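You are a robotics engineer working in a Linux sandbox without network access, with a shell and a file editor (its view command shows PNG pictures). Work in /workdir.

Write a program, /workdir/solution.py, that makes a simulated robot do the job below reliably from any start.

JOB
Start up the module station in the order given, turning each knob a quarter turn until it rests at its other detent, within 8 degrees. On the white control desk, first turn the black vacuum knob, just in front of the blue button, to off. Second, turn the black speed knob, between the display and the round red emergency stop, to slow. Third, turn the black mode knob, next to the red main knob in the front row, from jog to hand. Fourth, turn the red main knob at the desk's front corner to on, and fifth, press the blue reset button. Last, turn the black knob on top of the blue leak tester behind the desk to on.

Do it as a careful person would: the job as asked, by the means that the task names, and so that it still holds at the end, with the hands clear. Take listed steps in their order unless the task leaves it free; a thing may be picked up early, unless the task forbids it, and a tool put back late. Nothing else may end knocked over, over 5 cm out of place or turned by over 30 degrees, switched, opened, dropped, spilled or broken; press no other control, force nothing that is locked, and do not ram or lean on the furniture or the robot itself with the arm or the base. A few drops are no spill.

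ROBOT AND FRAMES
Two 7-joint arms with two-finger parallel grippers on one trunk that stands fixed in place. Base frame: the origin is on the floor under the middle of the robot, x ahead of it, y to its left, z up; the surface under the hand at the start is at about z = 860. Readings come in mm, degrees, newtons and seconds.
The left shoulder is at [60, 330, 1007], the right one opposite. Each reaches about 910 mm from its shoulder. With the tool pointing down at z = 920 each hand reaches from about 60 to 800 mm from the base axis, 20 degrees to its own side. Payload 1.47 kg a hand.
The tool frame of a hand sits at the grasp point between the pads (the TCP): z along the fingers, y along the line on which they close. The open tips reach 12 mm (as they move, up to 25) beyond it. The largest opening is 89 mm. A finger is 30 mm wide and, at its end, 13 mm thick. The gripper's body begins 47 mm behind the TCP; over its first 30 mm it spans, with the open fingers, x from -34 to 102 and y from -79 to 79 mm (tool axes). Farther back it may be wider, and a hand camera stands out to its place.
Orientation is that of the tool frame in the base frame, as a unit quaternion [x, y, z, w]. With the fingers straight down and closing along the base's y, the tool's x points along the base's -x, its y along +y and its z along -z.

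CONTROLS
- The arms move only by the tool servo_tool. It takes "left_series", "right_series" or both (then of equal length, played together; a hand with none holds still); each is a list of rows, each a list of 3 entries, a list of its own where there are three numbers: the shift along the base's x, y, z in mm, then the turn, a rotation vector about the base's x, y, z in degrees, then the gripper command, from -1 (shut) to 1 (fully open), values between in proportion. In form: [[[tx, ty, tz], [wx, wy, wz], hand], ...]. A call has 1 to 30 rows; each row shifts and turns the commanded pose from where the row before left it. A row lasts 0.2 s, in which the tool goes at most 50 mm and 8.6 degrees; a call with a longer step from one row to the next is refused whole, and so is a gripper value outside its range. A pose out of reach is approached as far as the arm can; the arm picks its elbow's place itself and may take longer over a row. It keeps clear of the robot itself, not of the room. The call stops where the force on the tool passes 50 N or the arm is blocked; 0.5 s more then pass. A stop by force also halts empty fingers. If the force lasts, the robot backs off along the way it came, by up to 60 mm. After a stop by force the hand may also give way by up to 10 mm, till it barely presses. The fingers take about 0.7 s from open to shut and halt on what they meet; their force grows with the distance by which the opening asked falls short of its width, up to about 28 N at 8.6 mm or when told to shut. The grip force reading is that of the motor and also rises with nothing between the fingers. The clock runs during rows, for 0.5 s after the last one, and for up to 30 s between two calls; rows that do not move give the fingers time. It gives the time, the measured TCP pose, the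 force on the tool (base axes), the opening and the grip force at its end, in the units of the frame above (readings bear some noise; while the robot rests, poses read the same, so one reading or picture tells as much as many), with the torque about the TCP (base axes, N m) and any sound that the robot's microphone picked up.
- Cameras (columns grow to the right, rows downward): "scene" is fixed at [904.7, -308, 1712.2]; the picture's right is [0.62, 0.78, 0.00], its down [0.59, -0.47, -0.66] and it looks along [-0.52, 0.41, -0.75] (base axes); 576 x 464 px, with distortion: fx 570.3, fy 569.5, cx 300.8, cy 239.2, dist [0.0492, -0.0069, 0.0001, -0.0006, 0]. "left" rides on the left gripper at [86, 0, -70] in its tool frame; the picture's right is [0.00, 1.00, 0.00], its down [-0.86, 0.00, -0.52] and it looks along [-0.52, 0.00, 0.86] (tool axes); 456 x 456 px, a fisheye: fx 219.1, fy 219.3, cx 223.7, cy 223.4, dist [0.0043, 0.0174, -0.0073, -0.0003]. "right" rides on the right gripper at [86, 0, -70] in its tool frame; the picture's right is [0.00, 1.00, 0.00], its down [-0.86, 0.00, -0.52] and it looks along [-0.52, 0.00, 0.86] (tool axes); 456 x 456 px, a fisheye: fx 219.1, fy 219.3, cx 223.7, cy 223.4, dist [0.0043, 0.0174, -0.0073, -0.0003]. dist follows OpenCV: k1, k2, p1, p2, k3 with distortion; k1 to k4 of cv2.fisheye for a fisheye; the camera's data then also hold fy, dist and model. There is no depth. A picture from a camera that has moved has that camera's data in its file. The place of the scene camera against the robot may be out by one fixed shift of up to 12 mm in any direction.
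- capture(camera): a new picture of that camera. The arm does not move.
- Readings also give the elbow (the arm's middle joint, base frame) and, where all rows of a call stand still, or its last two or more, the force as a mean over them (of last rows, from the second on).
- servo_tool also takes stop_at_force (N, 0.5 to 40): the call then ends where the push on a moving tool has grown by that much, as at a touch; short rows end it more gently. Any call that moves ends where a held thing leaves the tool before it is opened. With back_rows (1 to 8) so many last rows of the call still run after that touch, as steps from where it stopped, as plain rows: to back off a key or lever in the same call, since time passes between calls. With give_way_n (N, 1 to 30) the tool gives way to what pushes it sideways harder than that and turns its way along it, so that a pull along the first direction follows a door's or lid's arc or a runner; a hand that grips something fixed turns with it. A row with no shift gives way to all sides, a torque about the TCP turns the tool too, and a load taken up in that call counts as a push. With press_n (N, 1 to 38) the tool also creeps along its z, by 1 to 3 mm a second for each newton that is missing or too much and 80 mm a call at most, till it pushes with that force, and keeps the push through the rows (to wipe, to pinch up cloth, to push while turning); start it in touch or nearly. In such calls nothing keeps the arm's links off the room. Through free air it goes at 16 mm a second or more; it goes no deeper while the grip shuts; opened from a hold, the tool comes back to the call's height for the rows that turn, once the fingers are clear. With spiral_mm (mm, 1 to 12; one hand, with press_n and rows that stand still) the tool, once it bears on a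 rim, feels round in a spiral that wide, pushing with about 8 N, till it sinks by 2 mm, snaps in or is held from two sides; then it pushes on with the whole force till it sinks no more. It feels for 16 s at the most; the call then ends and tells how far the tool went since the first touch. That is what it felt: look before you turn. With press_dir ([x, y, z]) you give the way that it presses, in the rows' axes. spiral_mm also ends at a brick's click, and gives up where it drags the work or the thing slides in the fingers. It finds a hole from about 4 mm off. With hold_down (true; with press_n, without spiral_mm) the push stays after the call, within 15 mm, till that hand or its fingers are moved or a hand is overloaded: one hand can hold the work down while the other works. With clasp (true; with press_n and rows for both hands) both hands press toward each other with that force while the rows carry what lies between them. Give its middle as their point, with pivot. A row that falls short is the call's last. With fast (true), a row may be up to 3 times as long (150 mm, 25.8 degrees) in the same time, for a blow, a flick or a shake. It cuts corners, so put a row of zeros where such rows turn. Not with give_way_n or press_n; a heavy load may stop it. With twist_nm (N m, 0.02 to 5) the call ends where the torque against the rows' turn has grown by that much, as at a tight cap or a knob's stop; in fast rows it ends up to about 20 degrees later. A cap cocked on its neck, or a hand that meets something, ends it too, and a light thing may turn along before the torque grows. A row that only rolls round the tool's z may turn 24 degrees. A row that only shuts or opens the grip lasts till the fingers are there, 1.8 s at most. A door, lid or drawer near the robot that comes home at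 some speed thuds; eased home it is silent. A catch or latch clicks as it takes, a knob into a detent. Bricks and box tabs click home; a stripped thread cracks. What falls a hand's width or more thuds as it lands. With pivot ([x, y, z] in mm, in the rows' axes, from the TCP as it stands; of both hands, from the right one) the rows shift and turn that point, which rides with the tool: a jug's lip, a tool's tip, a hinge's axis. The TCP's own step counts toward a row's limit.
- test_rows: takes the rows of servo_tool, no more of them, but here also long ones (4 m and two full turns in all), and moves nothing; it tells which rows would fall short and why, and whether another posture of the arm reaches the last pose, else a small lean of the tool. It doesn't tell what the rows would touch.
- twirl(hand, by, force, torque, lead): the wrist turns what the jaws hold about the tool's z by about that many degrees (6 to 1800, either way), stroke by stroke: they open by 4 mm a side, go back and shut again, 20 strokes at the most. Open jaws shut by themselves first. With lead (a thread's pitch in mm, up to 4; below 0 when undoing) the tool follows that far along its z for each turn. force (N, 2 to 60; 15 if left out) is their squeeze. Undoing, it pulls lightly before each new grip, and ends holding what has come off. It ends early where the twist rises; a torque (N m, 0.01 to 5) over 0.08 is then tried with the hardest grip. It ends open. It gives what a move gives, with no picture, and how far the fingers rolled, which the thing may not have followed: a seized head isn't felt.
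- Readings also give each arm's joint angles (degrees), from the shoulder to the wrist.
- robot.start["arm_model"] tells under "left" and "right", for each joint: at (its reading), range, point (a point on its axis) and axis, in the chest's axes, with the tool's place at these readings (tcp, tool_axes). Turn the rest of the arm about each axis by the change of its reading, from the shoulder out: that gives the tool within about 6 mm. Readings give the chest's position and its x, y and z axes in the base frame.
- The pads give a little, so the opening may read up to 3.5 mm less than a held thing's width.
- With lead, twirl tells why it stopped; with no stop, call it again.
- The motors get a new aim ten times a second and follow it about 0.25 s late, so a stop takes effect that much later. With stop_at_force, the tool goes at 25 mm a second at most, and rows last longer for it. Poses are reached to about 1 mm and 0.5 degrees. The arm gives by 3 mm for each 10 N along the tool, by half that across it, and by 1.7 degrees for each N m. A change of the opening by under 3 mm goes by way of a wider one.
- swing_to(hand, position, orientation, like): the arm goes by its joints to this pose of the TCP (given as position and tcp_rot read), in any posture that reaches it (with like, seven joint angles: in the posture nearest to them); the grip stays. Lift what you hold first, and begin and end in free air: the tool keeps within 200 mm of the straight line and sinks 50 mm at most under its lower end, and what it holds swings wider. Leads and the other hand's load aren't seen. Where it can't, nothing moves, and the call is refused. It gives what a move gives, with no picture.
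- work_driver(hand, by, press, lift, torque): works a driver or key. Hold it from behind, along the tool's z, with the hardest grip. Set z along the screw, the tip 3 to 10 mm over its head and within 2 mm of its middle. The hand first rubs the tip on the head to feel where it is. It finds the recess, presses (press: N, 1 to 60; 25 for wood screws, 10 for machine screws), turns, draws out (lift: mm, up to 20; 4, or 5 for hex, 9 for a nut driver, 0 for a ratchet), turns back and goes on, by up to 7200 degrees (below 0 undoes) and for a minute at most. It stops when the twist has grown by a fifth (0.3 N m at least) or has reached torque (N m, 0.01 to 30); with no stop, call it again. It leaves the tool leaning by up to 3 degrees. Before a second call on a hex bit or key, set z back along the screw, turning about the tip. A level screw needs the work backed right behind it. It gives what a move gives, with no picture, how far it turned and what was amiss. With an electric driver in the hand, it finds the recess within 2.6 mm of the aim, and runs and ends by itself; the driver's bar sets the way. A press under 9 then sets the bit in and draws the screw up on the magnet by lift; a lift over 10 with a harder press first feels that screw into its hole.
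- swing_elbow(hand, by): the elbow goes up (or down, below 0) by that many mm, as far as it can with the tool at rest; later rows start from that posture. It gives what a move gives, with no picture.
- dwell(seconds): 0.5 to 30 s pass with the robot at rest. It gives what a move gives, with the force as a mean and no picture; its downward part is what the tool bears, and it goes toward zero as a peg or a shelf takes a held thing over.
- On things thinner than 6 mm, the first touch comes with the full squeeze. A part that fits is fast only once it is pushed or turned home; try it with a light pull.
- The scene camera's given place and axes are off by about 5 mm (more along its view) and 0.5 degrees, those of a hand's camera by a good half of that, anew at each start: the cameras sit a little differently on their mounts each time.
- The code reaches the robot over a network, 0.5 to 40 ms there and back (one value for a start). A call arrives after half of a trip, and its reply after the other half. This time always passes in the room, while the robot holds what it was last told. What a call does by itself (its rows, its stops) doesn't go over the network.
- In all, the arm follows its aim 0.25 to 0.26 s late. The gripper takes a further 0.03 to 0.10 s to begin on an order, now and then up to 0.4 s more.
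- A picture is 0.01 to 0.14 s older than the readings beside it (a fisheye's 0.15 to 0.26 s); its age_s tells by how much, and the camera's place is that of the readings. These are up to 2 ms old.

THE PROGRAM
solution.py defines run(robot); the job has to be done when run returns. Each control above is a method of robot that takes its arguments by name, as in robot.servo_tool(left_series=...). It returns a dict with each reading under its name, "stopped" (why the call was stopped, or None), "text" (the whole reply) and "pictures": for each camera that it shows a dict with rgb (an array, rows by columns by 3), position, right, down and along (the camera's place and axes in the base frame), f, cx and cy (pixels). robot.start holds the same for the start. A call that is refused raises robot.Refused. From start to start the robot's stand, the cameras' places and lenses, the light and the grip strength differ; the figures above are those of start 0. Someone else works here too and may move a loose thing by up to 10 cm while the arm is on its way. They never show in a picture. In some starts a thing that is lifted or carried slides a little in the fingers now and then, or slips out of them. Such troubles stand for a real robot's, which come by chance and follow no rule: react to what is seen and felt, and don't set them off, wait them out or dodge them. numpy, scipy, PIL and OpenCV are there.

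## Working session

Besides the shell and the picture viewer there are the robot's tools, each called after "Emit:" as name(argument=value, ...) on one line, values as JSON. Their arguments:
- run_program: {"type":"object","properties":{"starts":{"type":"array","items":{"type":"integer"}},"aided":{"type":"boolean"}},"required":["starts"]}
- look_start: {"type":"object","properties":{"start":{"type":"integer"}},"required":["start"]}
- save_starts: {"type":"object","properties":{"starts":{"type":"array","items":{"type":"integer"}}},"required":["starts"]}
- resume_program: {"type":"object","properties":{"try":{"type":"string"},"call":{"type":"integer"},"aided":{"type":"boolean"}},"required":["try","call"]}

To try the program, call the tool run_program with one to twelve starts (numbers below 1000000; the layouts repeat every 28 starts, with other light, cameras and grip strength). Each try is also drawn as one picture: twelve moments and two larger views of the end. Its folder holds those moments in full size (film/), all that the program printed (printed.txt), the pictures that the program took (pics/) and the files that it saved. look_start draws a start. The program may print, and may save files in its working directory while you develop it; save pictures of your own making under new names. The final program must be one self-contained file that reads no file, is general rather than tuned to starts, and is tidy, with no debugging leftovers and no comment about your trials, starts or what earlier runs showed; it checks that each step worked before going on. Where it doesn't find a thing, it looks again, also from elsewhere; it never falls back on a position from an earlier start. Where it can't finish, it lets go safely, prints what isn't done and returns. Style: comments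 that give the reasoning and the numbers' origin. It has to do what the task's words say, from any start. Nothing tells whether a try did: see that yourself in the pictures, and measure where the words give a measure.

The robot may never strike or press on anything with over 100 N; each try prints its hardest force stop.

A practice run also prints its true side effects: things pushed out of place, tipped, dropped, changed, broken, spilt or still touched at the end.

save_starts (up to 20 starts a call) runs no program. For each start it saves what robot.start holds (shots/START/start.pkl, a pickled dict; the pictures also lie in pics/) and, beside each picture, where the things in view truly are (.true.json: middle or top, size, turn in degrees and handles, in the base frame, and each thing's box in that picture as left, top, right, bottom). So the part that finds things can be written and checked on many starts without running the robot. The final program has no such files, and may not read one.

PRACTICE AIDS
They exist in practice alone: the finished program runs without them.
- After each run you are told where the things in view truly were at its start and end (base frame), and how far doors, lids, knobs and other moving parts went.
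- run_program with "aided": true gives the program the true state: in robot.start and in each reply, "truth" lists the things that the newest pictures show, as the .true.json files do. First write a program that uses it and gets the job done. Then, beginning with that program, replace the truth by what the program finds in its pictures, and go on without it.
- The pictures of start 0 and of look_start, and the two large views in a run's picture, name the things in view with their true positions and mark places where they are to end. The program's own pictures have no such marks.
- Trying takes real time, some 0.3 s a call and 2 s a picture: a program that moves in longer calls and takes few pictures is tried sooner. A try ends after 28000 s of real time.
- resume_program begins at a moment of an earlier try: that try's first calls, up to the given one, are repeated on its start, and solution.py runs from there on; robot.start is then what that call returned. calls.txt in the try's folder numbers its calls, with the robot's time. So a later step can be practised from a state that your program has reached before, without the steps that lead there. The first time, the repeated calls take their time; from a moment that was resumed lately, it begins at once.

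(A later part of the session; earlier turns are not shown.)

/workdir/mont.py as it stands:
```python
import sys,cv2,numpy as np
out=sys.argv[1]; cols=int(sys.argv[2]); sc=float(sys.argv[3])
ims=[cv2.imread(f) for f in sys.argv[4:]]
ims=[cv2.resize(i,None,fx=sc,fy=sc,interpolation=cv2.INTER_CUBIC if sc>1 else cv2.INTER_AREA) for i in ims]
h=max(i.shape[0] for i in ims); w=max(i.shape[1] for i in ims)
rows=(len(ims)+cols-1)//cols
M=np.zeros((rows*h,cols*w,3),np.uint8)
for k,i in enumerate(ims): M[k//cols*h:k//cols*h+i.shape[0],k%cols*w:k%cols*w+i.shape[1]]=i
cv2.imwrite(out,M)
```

View /workdir/v/a.png

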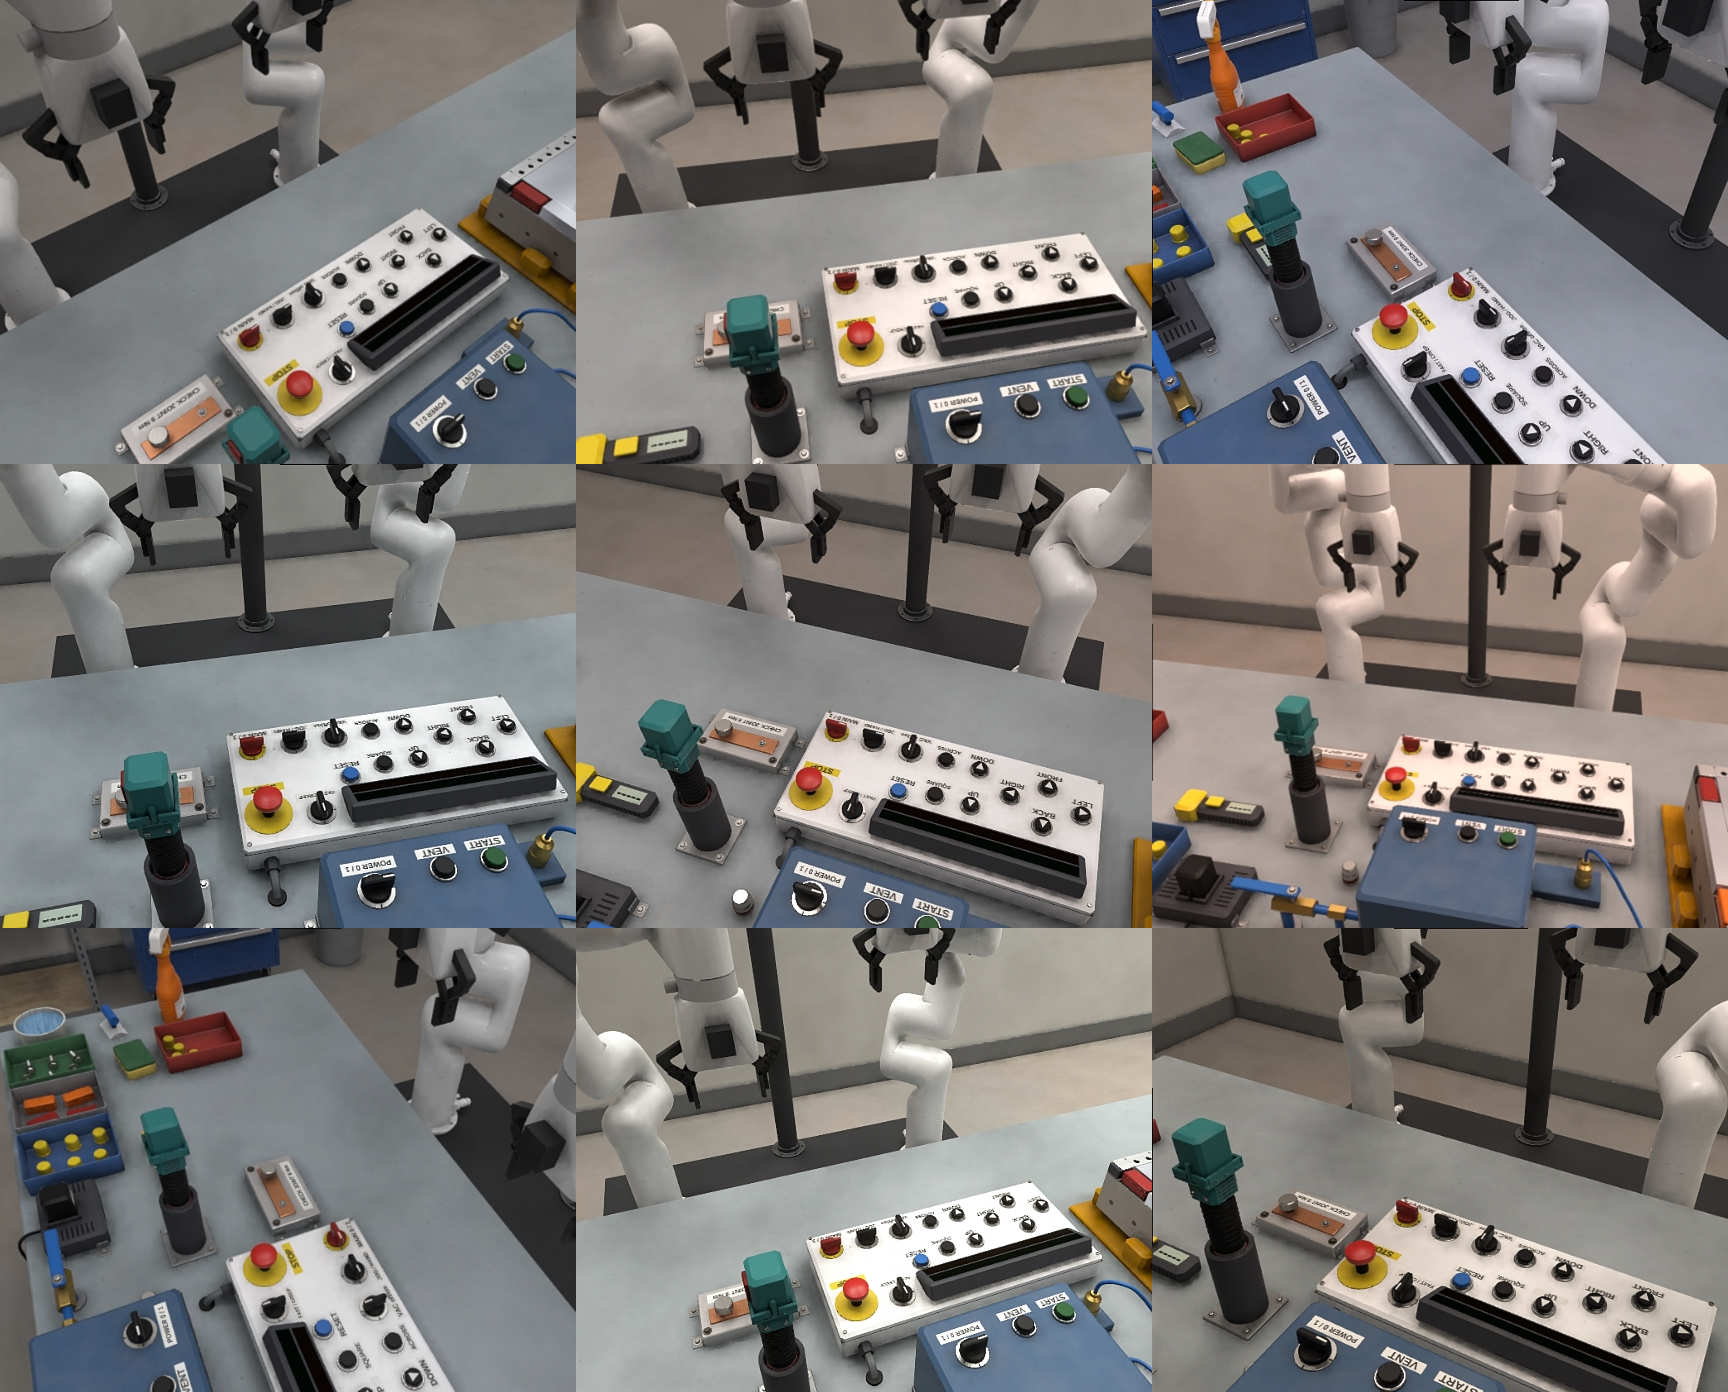

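View /workdir/v/b.png

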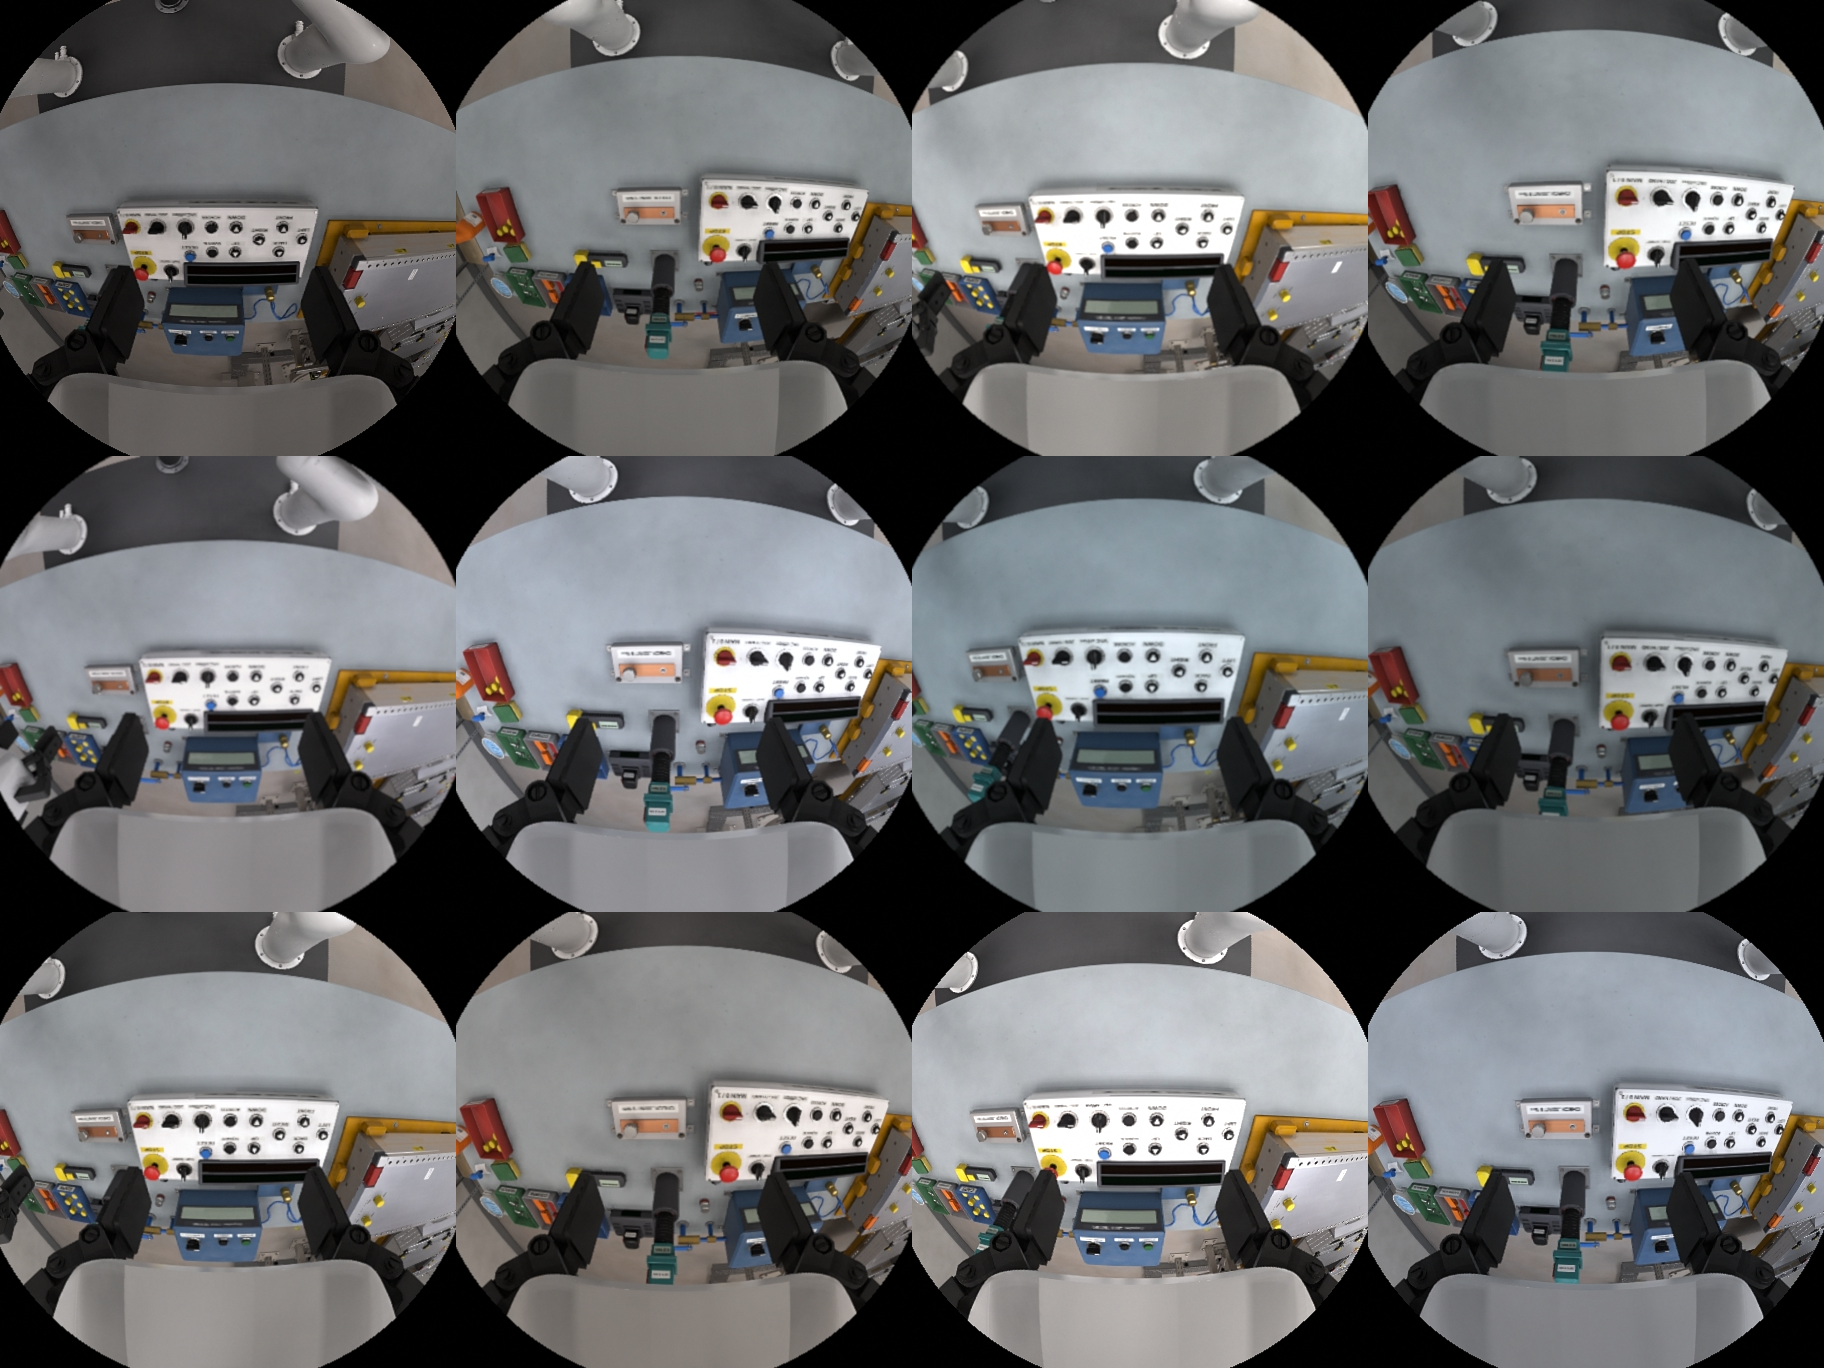

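View /workdir/v/c.png

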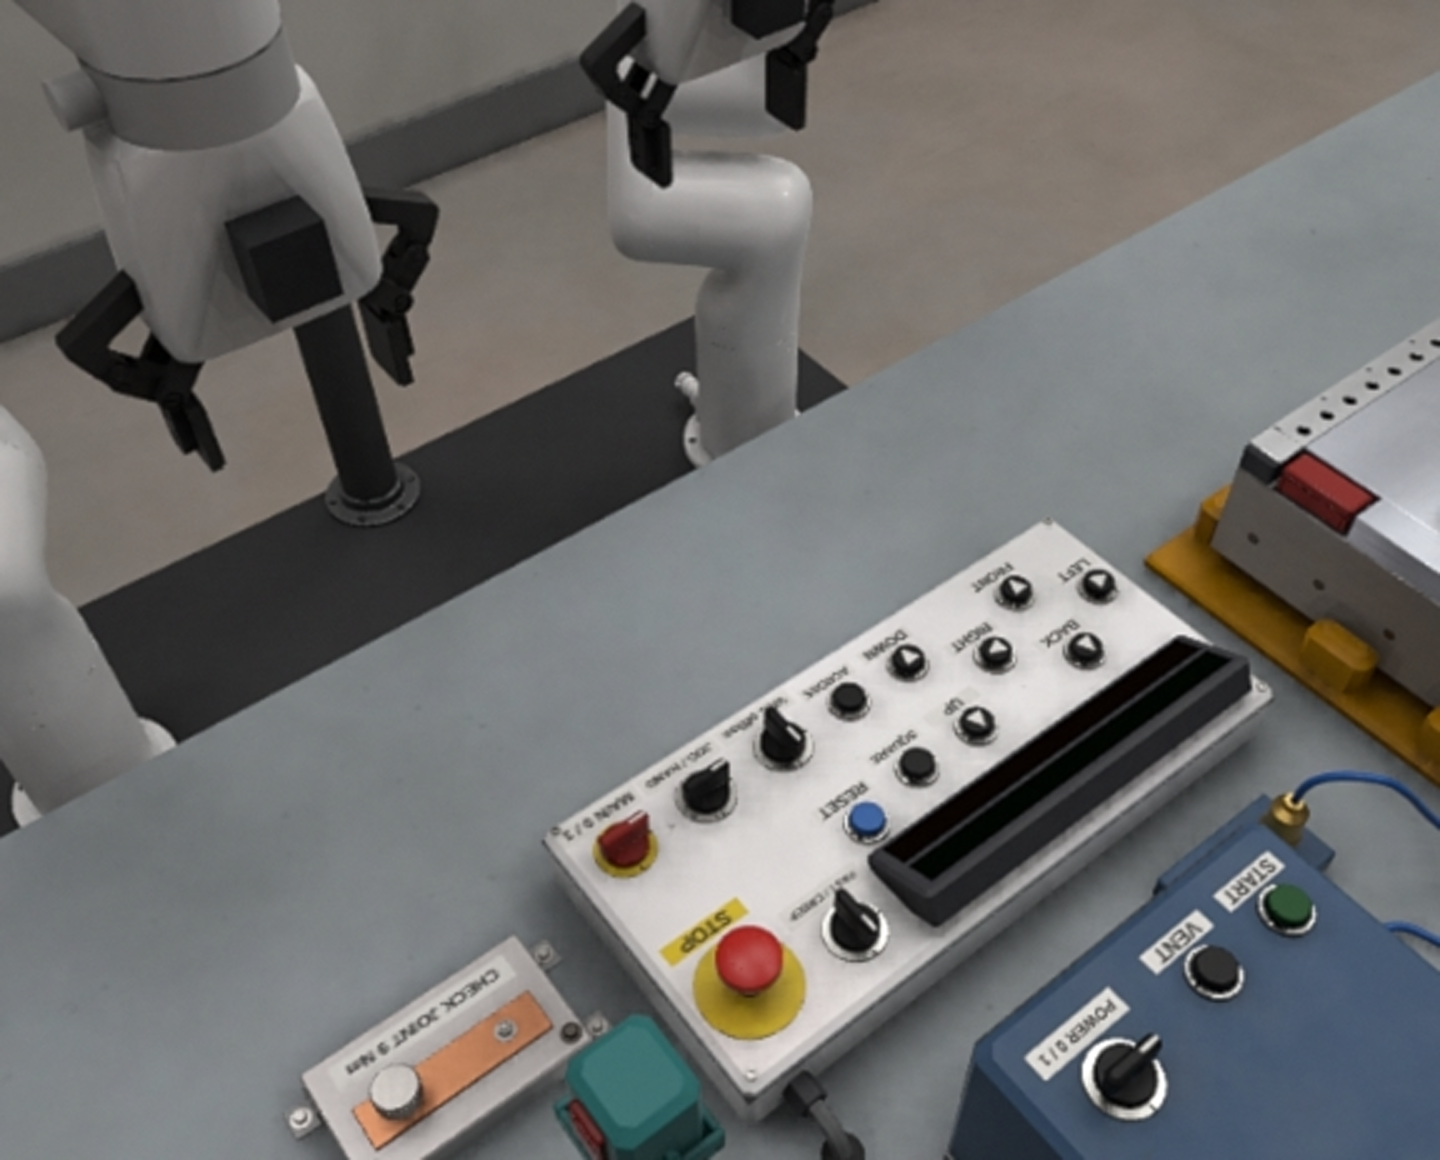

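```bash
cd /workdir; cat > lib.py <<'E'
import numpy as np, pickle, cv2
from scipy.spatial.transform import Rotation as Rot
DOWN=Rot.from_quat([0,1,0,0])
def ori(yaw=0,lean=0,az=0):
    ax=np.array([np.sin(np.radians(az)),-np.cos(np.radians(az)),0])
    return Rot.from_rotvec(ax*np.radians(lean))*Rot.from_euler('z',yaw,degrees=True)*DOWN
class A:
    def __init__(s,robot):
        s.r=robot; s.last=robot.start; s.g={'left':1,'right':1}; s.n=0; s.shots=[]
    def pose(s,h='left'): return np.array(s.last[h+'_position']),Rot.from_quat(s.last[h+'_tcp_rot'])
    def rows(s,p,R,g,h='left',step=40,ang=8,hold=0):
        p0,R0=s.pose(h); d=np.array(p,float)-p0; w=(R*R0.inv()).as_rotvec(degrees=True)
        n=int(max(1,np.ceil(np.linalg.norm(d)/step),np.ceil(np.linalg.norm(w)/ang)))
        return [[(d/n).tolist(),(w/n).tolist(),g]]*n+[[[0,0,0],[0,0,0],g]]*hold
    def go(s,p,R=None,g=None,h='left',step=40,ang=8,hold=0,**k):
        if R is None: R=s.pose(h)[1]
        if g is None: g=s.g[h]
        s.g[h]=g
        rows=s.rows(p,R,g,h,step,ang,hold)
        for i in range(0,len(rows),30):
            s.last=s.r.servo_tool(**{h+'_series':rows[i:i+30]},**k)
            if s.last['stopped']: break
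        s.show(h,p); return s.last
    def show(s,h='left',p=None):
        L=s.last
        print('t',L['t'],'aim',None if p is None else np.round(p,1),'at',L[h+'_position'],'F',L[h+'_ft_force'],'T',L[h+'_torque'],'op',L[h+'_opening'],L[h+'_grip_force'],'q',L[h+'_joint angles'],'stop',L['stopped'],list(L['pictures']), [l for l in L['text'].split('\n') if 'sound' in l.lower() or 'heard' in l.lower()])
    def shot(s,name,cam='left'):
        r=s.r.capture(camera=cam); p=r['pictures'][cam]
        s.shots.append((name,p,{k:v for k,v in r.items() if k!='pictures'}))
        cv2.imwrite(f'x_{name}.png',p['rgb'][...,::-1]); pickle.dump(s.shots,open('x_shots.pkl','wb'))
        return r
E
cat > e1.py <<'E'
def run(robot):
    a=A(robot)
    T={t['name']:t for t in robot.start['truth']} if isinstance(robot.start['truth'],list) else None
    print(type(robot.start['truth']), T and list(T))
    P=lambda n:np.array(T[n]['pivot'])
    a.go([300,-380,1270],h='right')
    print(a.last['text'])
    v=P('vacuum switch'); sp=P('speed switch'); lk=P('leak tester switch'); mo=P('mode switch')
    a.go(v+[40,0,200],ori(0)); a.shot('over')
    a.go(v+[0,0,70],ori(0)); a.shot('vac0')
    a.go(mo+[0,0,55],ori(0)); a.shot('mode0')
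    a.go(mo+[0,0,55],ori(90)); a.shot('mode90')
    a.go(mo+[0,0,55],ori(90),g=-0.3,hold=3); a.shot('mode90c'); a.shot('s1','scene')
    a.go(sp+[0,0,120],ori(0),g=1); a.shot('speed0')
    a.go(sp+[0,0,60],ori(0),g=1); a.shot('speed0b');a.shot('s2','scene')
    a.go(sp+[0,0,200],ori(0),g=1); a.shot('speed0c')
    az=np.degrees(np.arctan2(lk[1]-330,lk[0]-60))
    for lean in (0,20,25,30,35):
        r=robot.test_rows(left_series=a.rows(lk+[0,0,22],ori(0,lean,az),1,step=1000,ang=100)); print(lean,r['text'])
    a.go(lk+[-70,20,80],ori(0,30,az)); a.shot('leak0');a.shot('s3','scene')
    a.go(lk+[-30,10,55],ori(0,35,az)); a.shot('leak1')
    a.go(lk+[-130,30,120],ori(0,30,az))
E
cat lib.py e1.py > solution.py
```

```text
(no output)
```

Emit:
run_program(starts=[3], aided=true)

```text
start 3: the program ran to its end; ended at 22 s after 30 calls; force stops 0; side effects: none; picture: runs/003_start3/film.png
truly, at the start (base frame, mm): vacuum switch middle [465.0, 46.0, 927.0], turned to 90.0 degrees (shut 0.0, open 90.0); speed switch middle [600.0, -6.0, 927.0], turned to 90.0 degrees (shut 0.0, open 90.0); mode switch middle [465.0, -19.0, 927.0], turned to 0.0 degrees (shut 0.0, open 90.0); main switch middle [465.0, -84.0, 927.0], turned to 0.0 degrees (shut 0.0, open 90.0); reset button middle [547.0, 50.0, 923.0], slid to -0.0 (shut 0.0, open 4.0); leak tester switch middle [780.0, 10.0, 1022.0], turned to 0.0 degrees (shut 0.0, open 90.0); swing across button middle [465.0, 105.0, 923.0], slid to -0.0 (shut 0.0, open 4.0); lower button middle [465.0, 160.0, 923.0], slid to -0.0 (shut 0.0, open 4.0); battery pack middle [682.0, -210.0, 1124.0], turned -90.0 degrees; teal pack release button middle [680.0, -233.0, 1125.0], turned to -0.0 degrees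 (shut 0.0, open 8.0); jog right button middle [498.0, 214.0, 923.0], slid to -0.0 (shut 0.0, open 4.0); emergency stop button middle [588.0, -79.0, 944.0], slid to 0.0 (shut 0.0, open 8.0); swing square button middle [535.0, 105.0, 923.0], slid to -0.0 (shut 0.0, open 4.0); jog front button middle [465.0, 267.0, 923.0], slid to -0.0 (shut 0.0, open 4.0); raise button middle [535.0, 160.0, 923.0], slid to -0.0 (shut 0.0, open 4.0); knurled nut middle [510.0, -275.0, 901.0], turned -90.0 degrees
truly, at the end (base frame, mm): vacuum switch middle [465.0, 46.0, 927.0], turned to 90.0 degrees (shut 0.0, open 90.0); speed switch middle [600.0, -6.0, 927.0], turned to 90.0 degrees (shut 0.0, open 90.0); mode switch middle [465.0, -19.0, 927.0], turned to 0.0 degrees (shut 0.0, open 90.0); main switch middle [465.0, -84.0, 927.0], turned to 0.0 degrees (shut 0.0, open 90.0); reset button middle [547.0, 50.0, 923.0], slid to -0.0 (shut 0.0, open 4.0); leak tester switch middle [780.0, 10.0, 1022.0], turned to 0.0 degrees (shut 0.0, open 90.0); vent button middle [770.0, 90.0, 1018.0], slid to -0.0 (shut 0.0, open 4.0); leak test start button middle [770.0, 150.0, 1018.0], slid to -0.0 (shut 0.0, open 4.0); emergency stop button middle [588.0, -79.0, 944.0], slid to 0.0 (shut 0.0, open 8.0); swing square button middle [535.0, 105.0, 923.0], slid to -0.0 (shut 0.0, open 4.0); battery pack middle [682.0, -210.0, 1124.0], turned -90.0 degrees; raise button middle [535.0, 160.0, 923.0], slid to -0.0 (shut 0.0, open 4.0); cordless nutrunner middle [680.0, -210.0, 986.0], turned -90.0 degrees; teal pack release button middle [680.0, -233.0, 1125.0], turned to -0.0 degrees (shut 0.0, open 8.0); swing across button middle [465.0, 105.0, 923.0], slid to -0.0 (shut 0.0, open 4.0); lower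 button middle [465.0, 160.0, 923.0], slid to -0.0 (shut 0.0, open 4.0)
truly, parts that move: vacuum switch turns from 0 (shut) to 90 (open) degrees: 90 at the start, 90 to 90 on the way, 90 at the end; speed switch turns from 0 (shut) to 90 (open) degrees: 90 at the start, 90 to 90 on the way, 90 at the end; mode switch turns from 0 (shut) to 90 (open) degrees: 0 at the start, 0 to 0 on the way, 0 at the end; main switch turns from 0 (shut) to 90 (open) degrees: 0 at the start, 0 to 0 on the way, 0 at the end; reset button slides from 0 (shut) to 4 (open) mm: -0 at the start, -0 to -0 on the way, -0 at the end; leak tester switch turns from 0 (shut) to 90 (open) degrees: 0 at the start, 0 to 0 on the way, 0 at the end; swing across button slides from 0 (shut) to 4 (open) mm: -0 at the start, -0 to -0 on the way, -0 at the end; lower button slides from 0 (shut) to 4 (open) mm: -0 at the start, -0 to -0 on the way, -0 at the end
ts allow a turn about the tool's z of: [360.0, -70.0]
chest position: [0.2, 0.2, 1007.0]
chest axes: [[1.0, 0.0, -0.0001], [0.0, 1.0, -0.0001], [0.0001, 0.0001, 1.0]]
t 4.3 aim [ 505.   46. 1115.] at [503.2, 45.1, 1114.0] F [-0.1, 0.6, -0.1] T [-0.03, 0.0, 0.04] op 88.8 0.1 q [48.9, 11.6, -19.0, 79.1, 3.8, 89.9, -149.8] stop None [] []
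t 6.4 aim [465.  46. 985.] at [467.3, 44.3, 985.6] F [0.5, 0.4, 0.9] T [0.02, -0.01, 0.01] op 88.8 0.0 q [50.4, 4.8, -15.9, 108.4, 1.4, 67.0, -146.0] stop None [] []
t 7.3 aim [465. -19. 970.] at [465.3, -18.2, 969.1] F [-0.1, 0.6, 0.2] T [-0.02, -0.03, -0.02] op 88.8 0.1 q [52.3, 12.6, -12.8, 101.2, 2.9, 66.6, -141.3] stop None [] []
t 10.3 aim [465. -19. 970.] at [464.7, -17.5, 971.5] F [0.4, -1.0, 0.2] T [-0.01, 0.02, 0.03] op 88.8 0.1 q [60.6, 12.9, -22.1, 101.2, 5.3, 67.0, -53.0] stop None [] []
t 11.7 aim [465. -19. 970.] at [464.7, -20.6, 970.2] F [0.5, -0.7, 0.9] T [0.0, 0.0, 0.03] op 30.4 0.0 q [60.8, 13.1, -21.9, 101.2, 5.2, 66.4, -52.9] stop None [] []
t 14.7 aim [ 600.   -6. 1035.] at [600.7, -5.1, 1033.8] F [-0.3, 0.6, -0.4] T [0.03, 0.0, 0.03] op 89.0 0.1 q [38.1, 36.3, -11.4, 55.8, 6.9, 88.2, -151.7] stop None [] []
t 15.8 aim [600.  -6. 975.] at [600.3, -7.3, 977.7] F [-0.2, -0.6, 0.1] T [0.0, 0.01, -0.01] op 89.0 0.0 q [40.6, 35.6, -13.5, 66.4, 7.7, 79.2, -151.6] stop None [] []
t 17.5 aim [ 600.   -6. 1115.] at [598.7, -5.7, 1090.4] F [-0.4, 0.2, -0.9] T [0.0, 0.0, -0.01] op 88.3 0.0 q [34.3, 49.6, -10.3, 22.5, 8.1, 108.1, -149.8] stop None [] []
0 left hand would fall short: row 1 (row 1: the arm is stretched; short by 190.0 mm and 0.0 degrees; no clear posture reaches the last pose from here)
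20 left hand would fall short: row 1 (row 1: the arm is stretched; short by 144.0 mm and 15.0 degrees; no clear posture reaches the last pose from here; it does with the tool turned by [-1.0, -30.0, 4.0] degrees about the base axes)
25 every row is in reach
30 every row is in reach
35 every row is in reach
t 19.2 aim [ 710.   30. 1090.] at [710.8, 32.1, 1087.7] F [0.4, -0.1, 0.5] T [-0.02, -0.01, -0.01] op 88.3 0.1 q [32.8, 26.5, -11.3, 73.7, 6.9, 50.4, -159.0] stop None [] []
t 20.4 aim [ 750.   20. 1065.] at [748.7, 19.5, 1065.8] F [-0.8, 0.7, -1.3] T [0.0, -0.03, -0.01] op 88.8 0.0 q [31.4, 32.5, -10.2, 71.0, 7.8, 42.1, -159.8] stop None [] []
t 22.3 aim [ 650.   40. 1130.] at [648.1, 37.3, 1127.8] F [-1.2, -0.2, 0.0] T [-0.04, 0.01, 0.03] op 88.3 0.0 q [36.1, 13.1, -10.6, 86.3, 1.3, 50.6, -154.0] stop None [] []
```

```bash
cd /workdir; R=runs/003_start3; ls $R $R/pics; head -30 $R/printed.txt; python3 mont.py v/a.png 2 2 $R/x_{over,vac0,mode0,mode90c}.png; python3 mont.py v/b.png 2 2 $R/x_{speed0,speed0b,leak0,leak1}.png;  python3 mont.py v/c.png 3 1 $R/x_{s1,s2,s3}.png
```

```text
runs/003_start3:
calls.txt
film
film.png
pics
printed.txt
solution.py
x_leak0.png
x_leak1.png
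x_mode0.png
x_mode90.png
x_mode90c.png
x_over.png
x_s1.png
x_s2.png
x_s3.png
x_shots.pkl
x_speed0.png
x_speed0b.png
x_speed0c.png
x_vac0.png

runs/003_start3/pics:
000_left.json
000_left.png
000_right.json
000_right.png
000_scene.json
000_scene.png
003_left.json
003_left.png
006_left.json
006_left.png
008_left.json
008_left.png
010_left.json
010_left.png
013_left.json
013_left.png
014_scene.json
014_scene.png
016_left.json
016_left.png
018_left.json
018_left.png
019_scene.json
019_scene.png
021_left.json
021_left.png
028_left.json
028_left.png
029_scene.json
029_scene.png
031_left.json
031_left.png
<class 'list'> ['vacuum switch', 'speed switch', 'mode switch', 'main switch', 'reset button', 'leak tester switch', 'swing across button', 'lower button', 'battery pack', 'teal pack release button', 'jog right button', 'emergency stop button', 'swing square button', 'jog front button', 'raise button', 'knurled nut']
t 2.0 aim [ 300 -380 1270] at [299.7, -380.9, 1270.8] F [-0.2, 0.0, 0.1] T [-0.04, 0.01, -0.02] op 88.7 0.1 q [52.9, -38.8, -27.1, 89.6, -20.1, 124.1, -160.6] stop None [] []
t: 2.0
left_position: [369.6, 129.6, 1234.8]
left_tcp_rot: [0.0, 1.0, 0.0, 0.0]
left_ft_force: [0.1, 0.3, -0.2]
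left_torque: [-0.02, 0.02, -0.02]
left_opening: 88.8
left_grip_force: 0.1
left_joint angles: [53.5, -12.8, -16.2, 84.6, -3.7, 107.7, -143.4]
left_elbow: [58.3, 352.6, 1302.5]
right_position: [299.7, -380.9, 1270.8]
right_tcp_rot: [0.0, 1.0, 0.002, 0.001]
right_ft_force: [-0.2, 0.0, 0.1]
right_torque: [-0.04, 0.01, -0.02]
right_opening: 88.7
right_grip_force: 0.1
right_joint angles: [52.9, -38.8, -27.1, 89.6, -20.1, 124.1, -160.6]
right_elbow: [-8.8, -463.2, 1266.3]
right joints allow a turn about the tool's z of: [360.0, -70.0]
chest position: [0.2, 0.2, 1007.0]
chest axes: [[1.0, 0.0, -0.0001], [0.0, 1.0, -0.0001], [0.0001, 0.0001, 1.0]]
t 4.3 aim [ 505.   46. 1115.] at [503.2, 45.1, 1114.0] F [-0.1, 0.6, -0.1] T [-0.03, 0.0, 0.04] op 88.8 0.1 q [48.9, 11.6, -19.0, 79.1, 3.8, 89.9, -149.8] stop None [] []
t 6.4 aim [465.  46. 985.] at [467.3, 44.3, 985.6] F [0.5, 0.4, 0.9] T [0.02, -0.01, 0.01] op 88.8 0.0 q [50.4, 4.8, -15.9, 108.4, 1.4, 67.0, -146.0] stop None [] []
t 7.3 aim [465. -19. 970.] at [465.3, -18.2, 969.1] F [-0.1, 0.6, 0.2] T [-0.02, -0.03, -0.02] op 88.8 0.1 q [52.3, 12.6, -12.8, 101.2, 2.9, 66.6, -141.3] stop None [] []
t 10.3 aim [465. -19. 970.] at [464.7, -17.5, 971.5] F [0.4, -1.0, 0.2] T [-0.01, 0.02, 0.03] op 88.8 0.1 q [60.6, 12.9, -22.1, 101.2, 5.3, 67.0, -53.0] stop None [] []
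t 11.7 aim [465. -19. 970.] at [464.7, -20.6, 970.2] F [0.5, -0.7, 0.9] T [0.0, 0.0, 0.03] op 30.4 0.0 q [60.8, 13.1, -21.9, 101.2, 5.2, 66.4, -52.9] stop None [] []
t 14.7 aim [ 600.   -6. 1035.] at [600.7, -5.1, 1033.8] F [-0.3, 0.6, -0.4] T [0.03, 0.0, 0.03] op 89.0 0.1 q [38.1, 36.3, -11.4, 55.8, 6.9, 88.2, -151.7] stop None [] []
t 15.8 aim [600.  -6. 975.] at [600.3, -7.3, 977.7] F [-0.2, -0.6, 0.1] T [0.0, 0.01, -0.01] op 89.0 0.0 q [40.6, 35.6, -13.5, 66.4, 7.7, 79.2, -151.6] stop None [] []
t 17.5 aim [ 600.   -6. 1115.] at [598.7, -5.7, 1090.4] F [-0.4, 0.2, -0.9] T [0.0, 0.0, -0.01] op 88.3 0.0 q [34.3, 49.6, -10.3, 22.5, 8.1, 108.1, -149.8] stop None [] []
```

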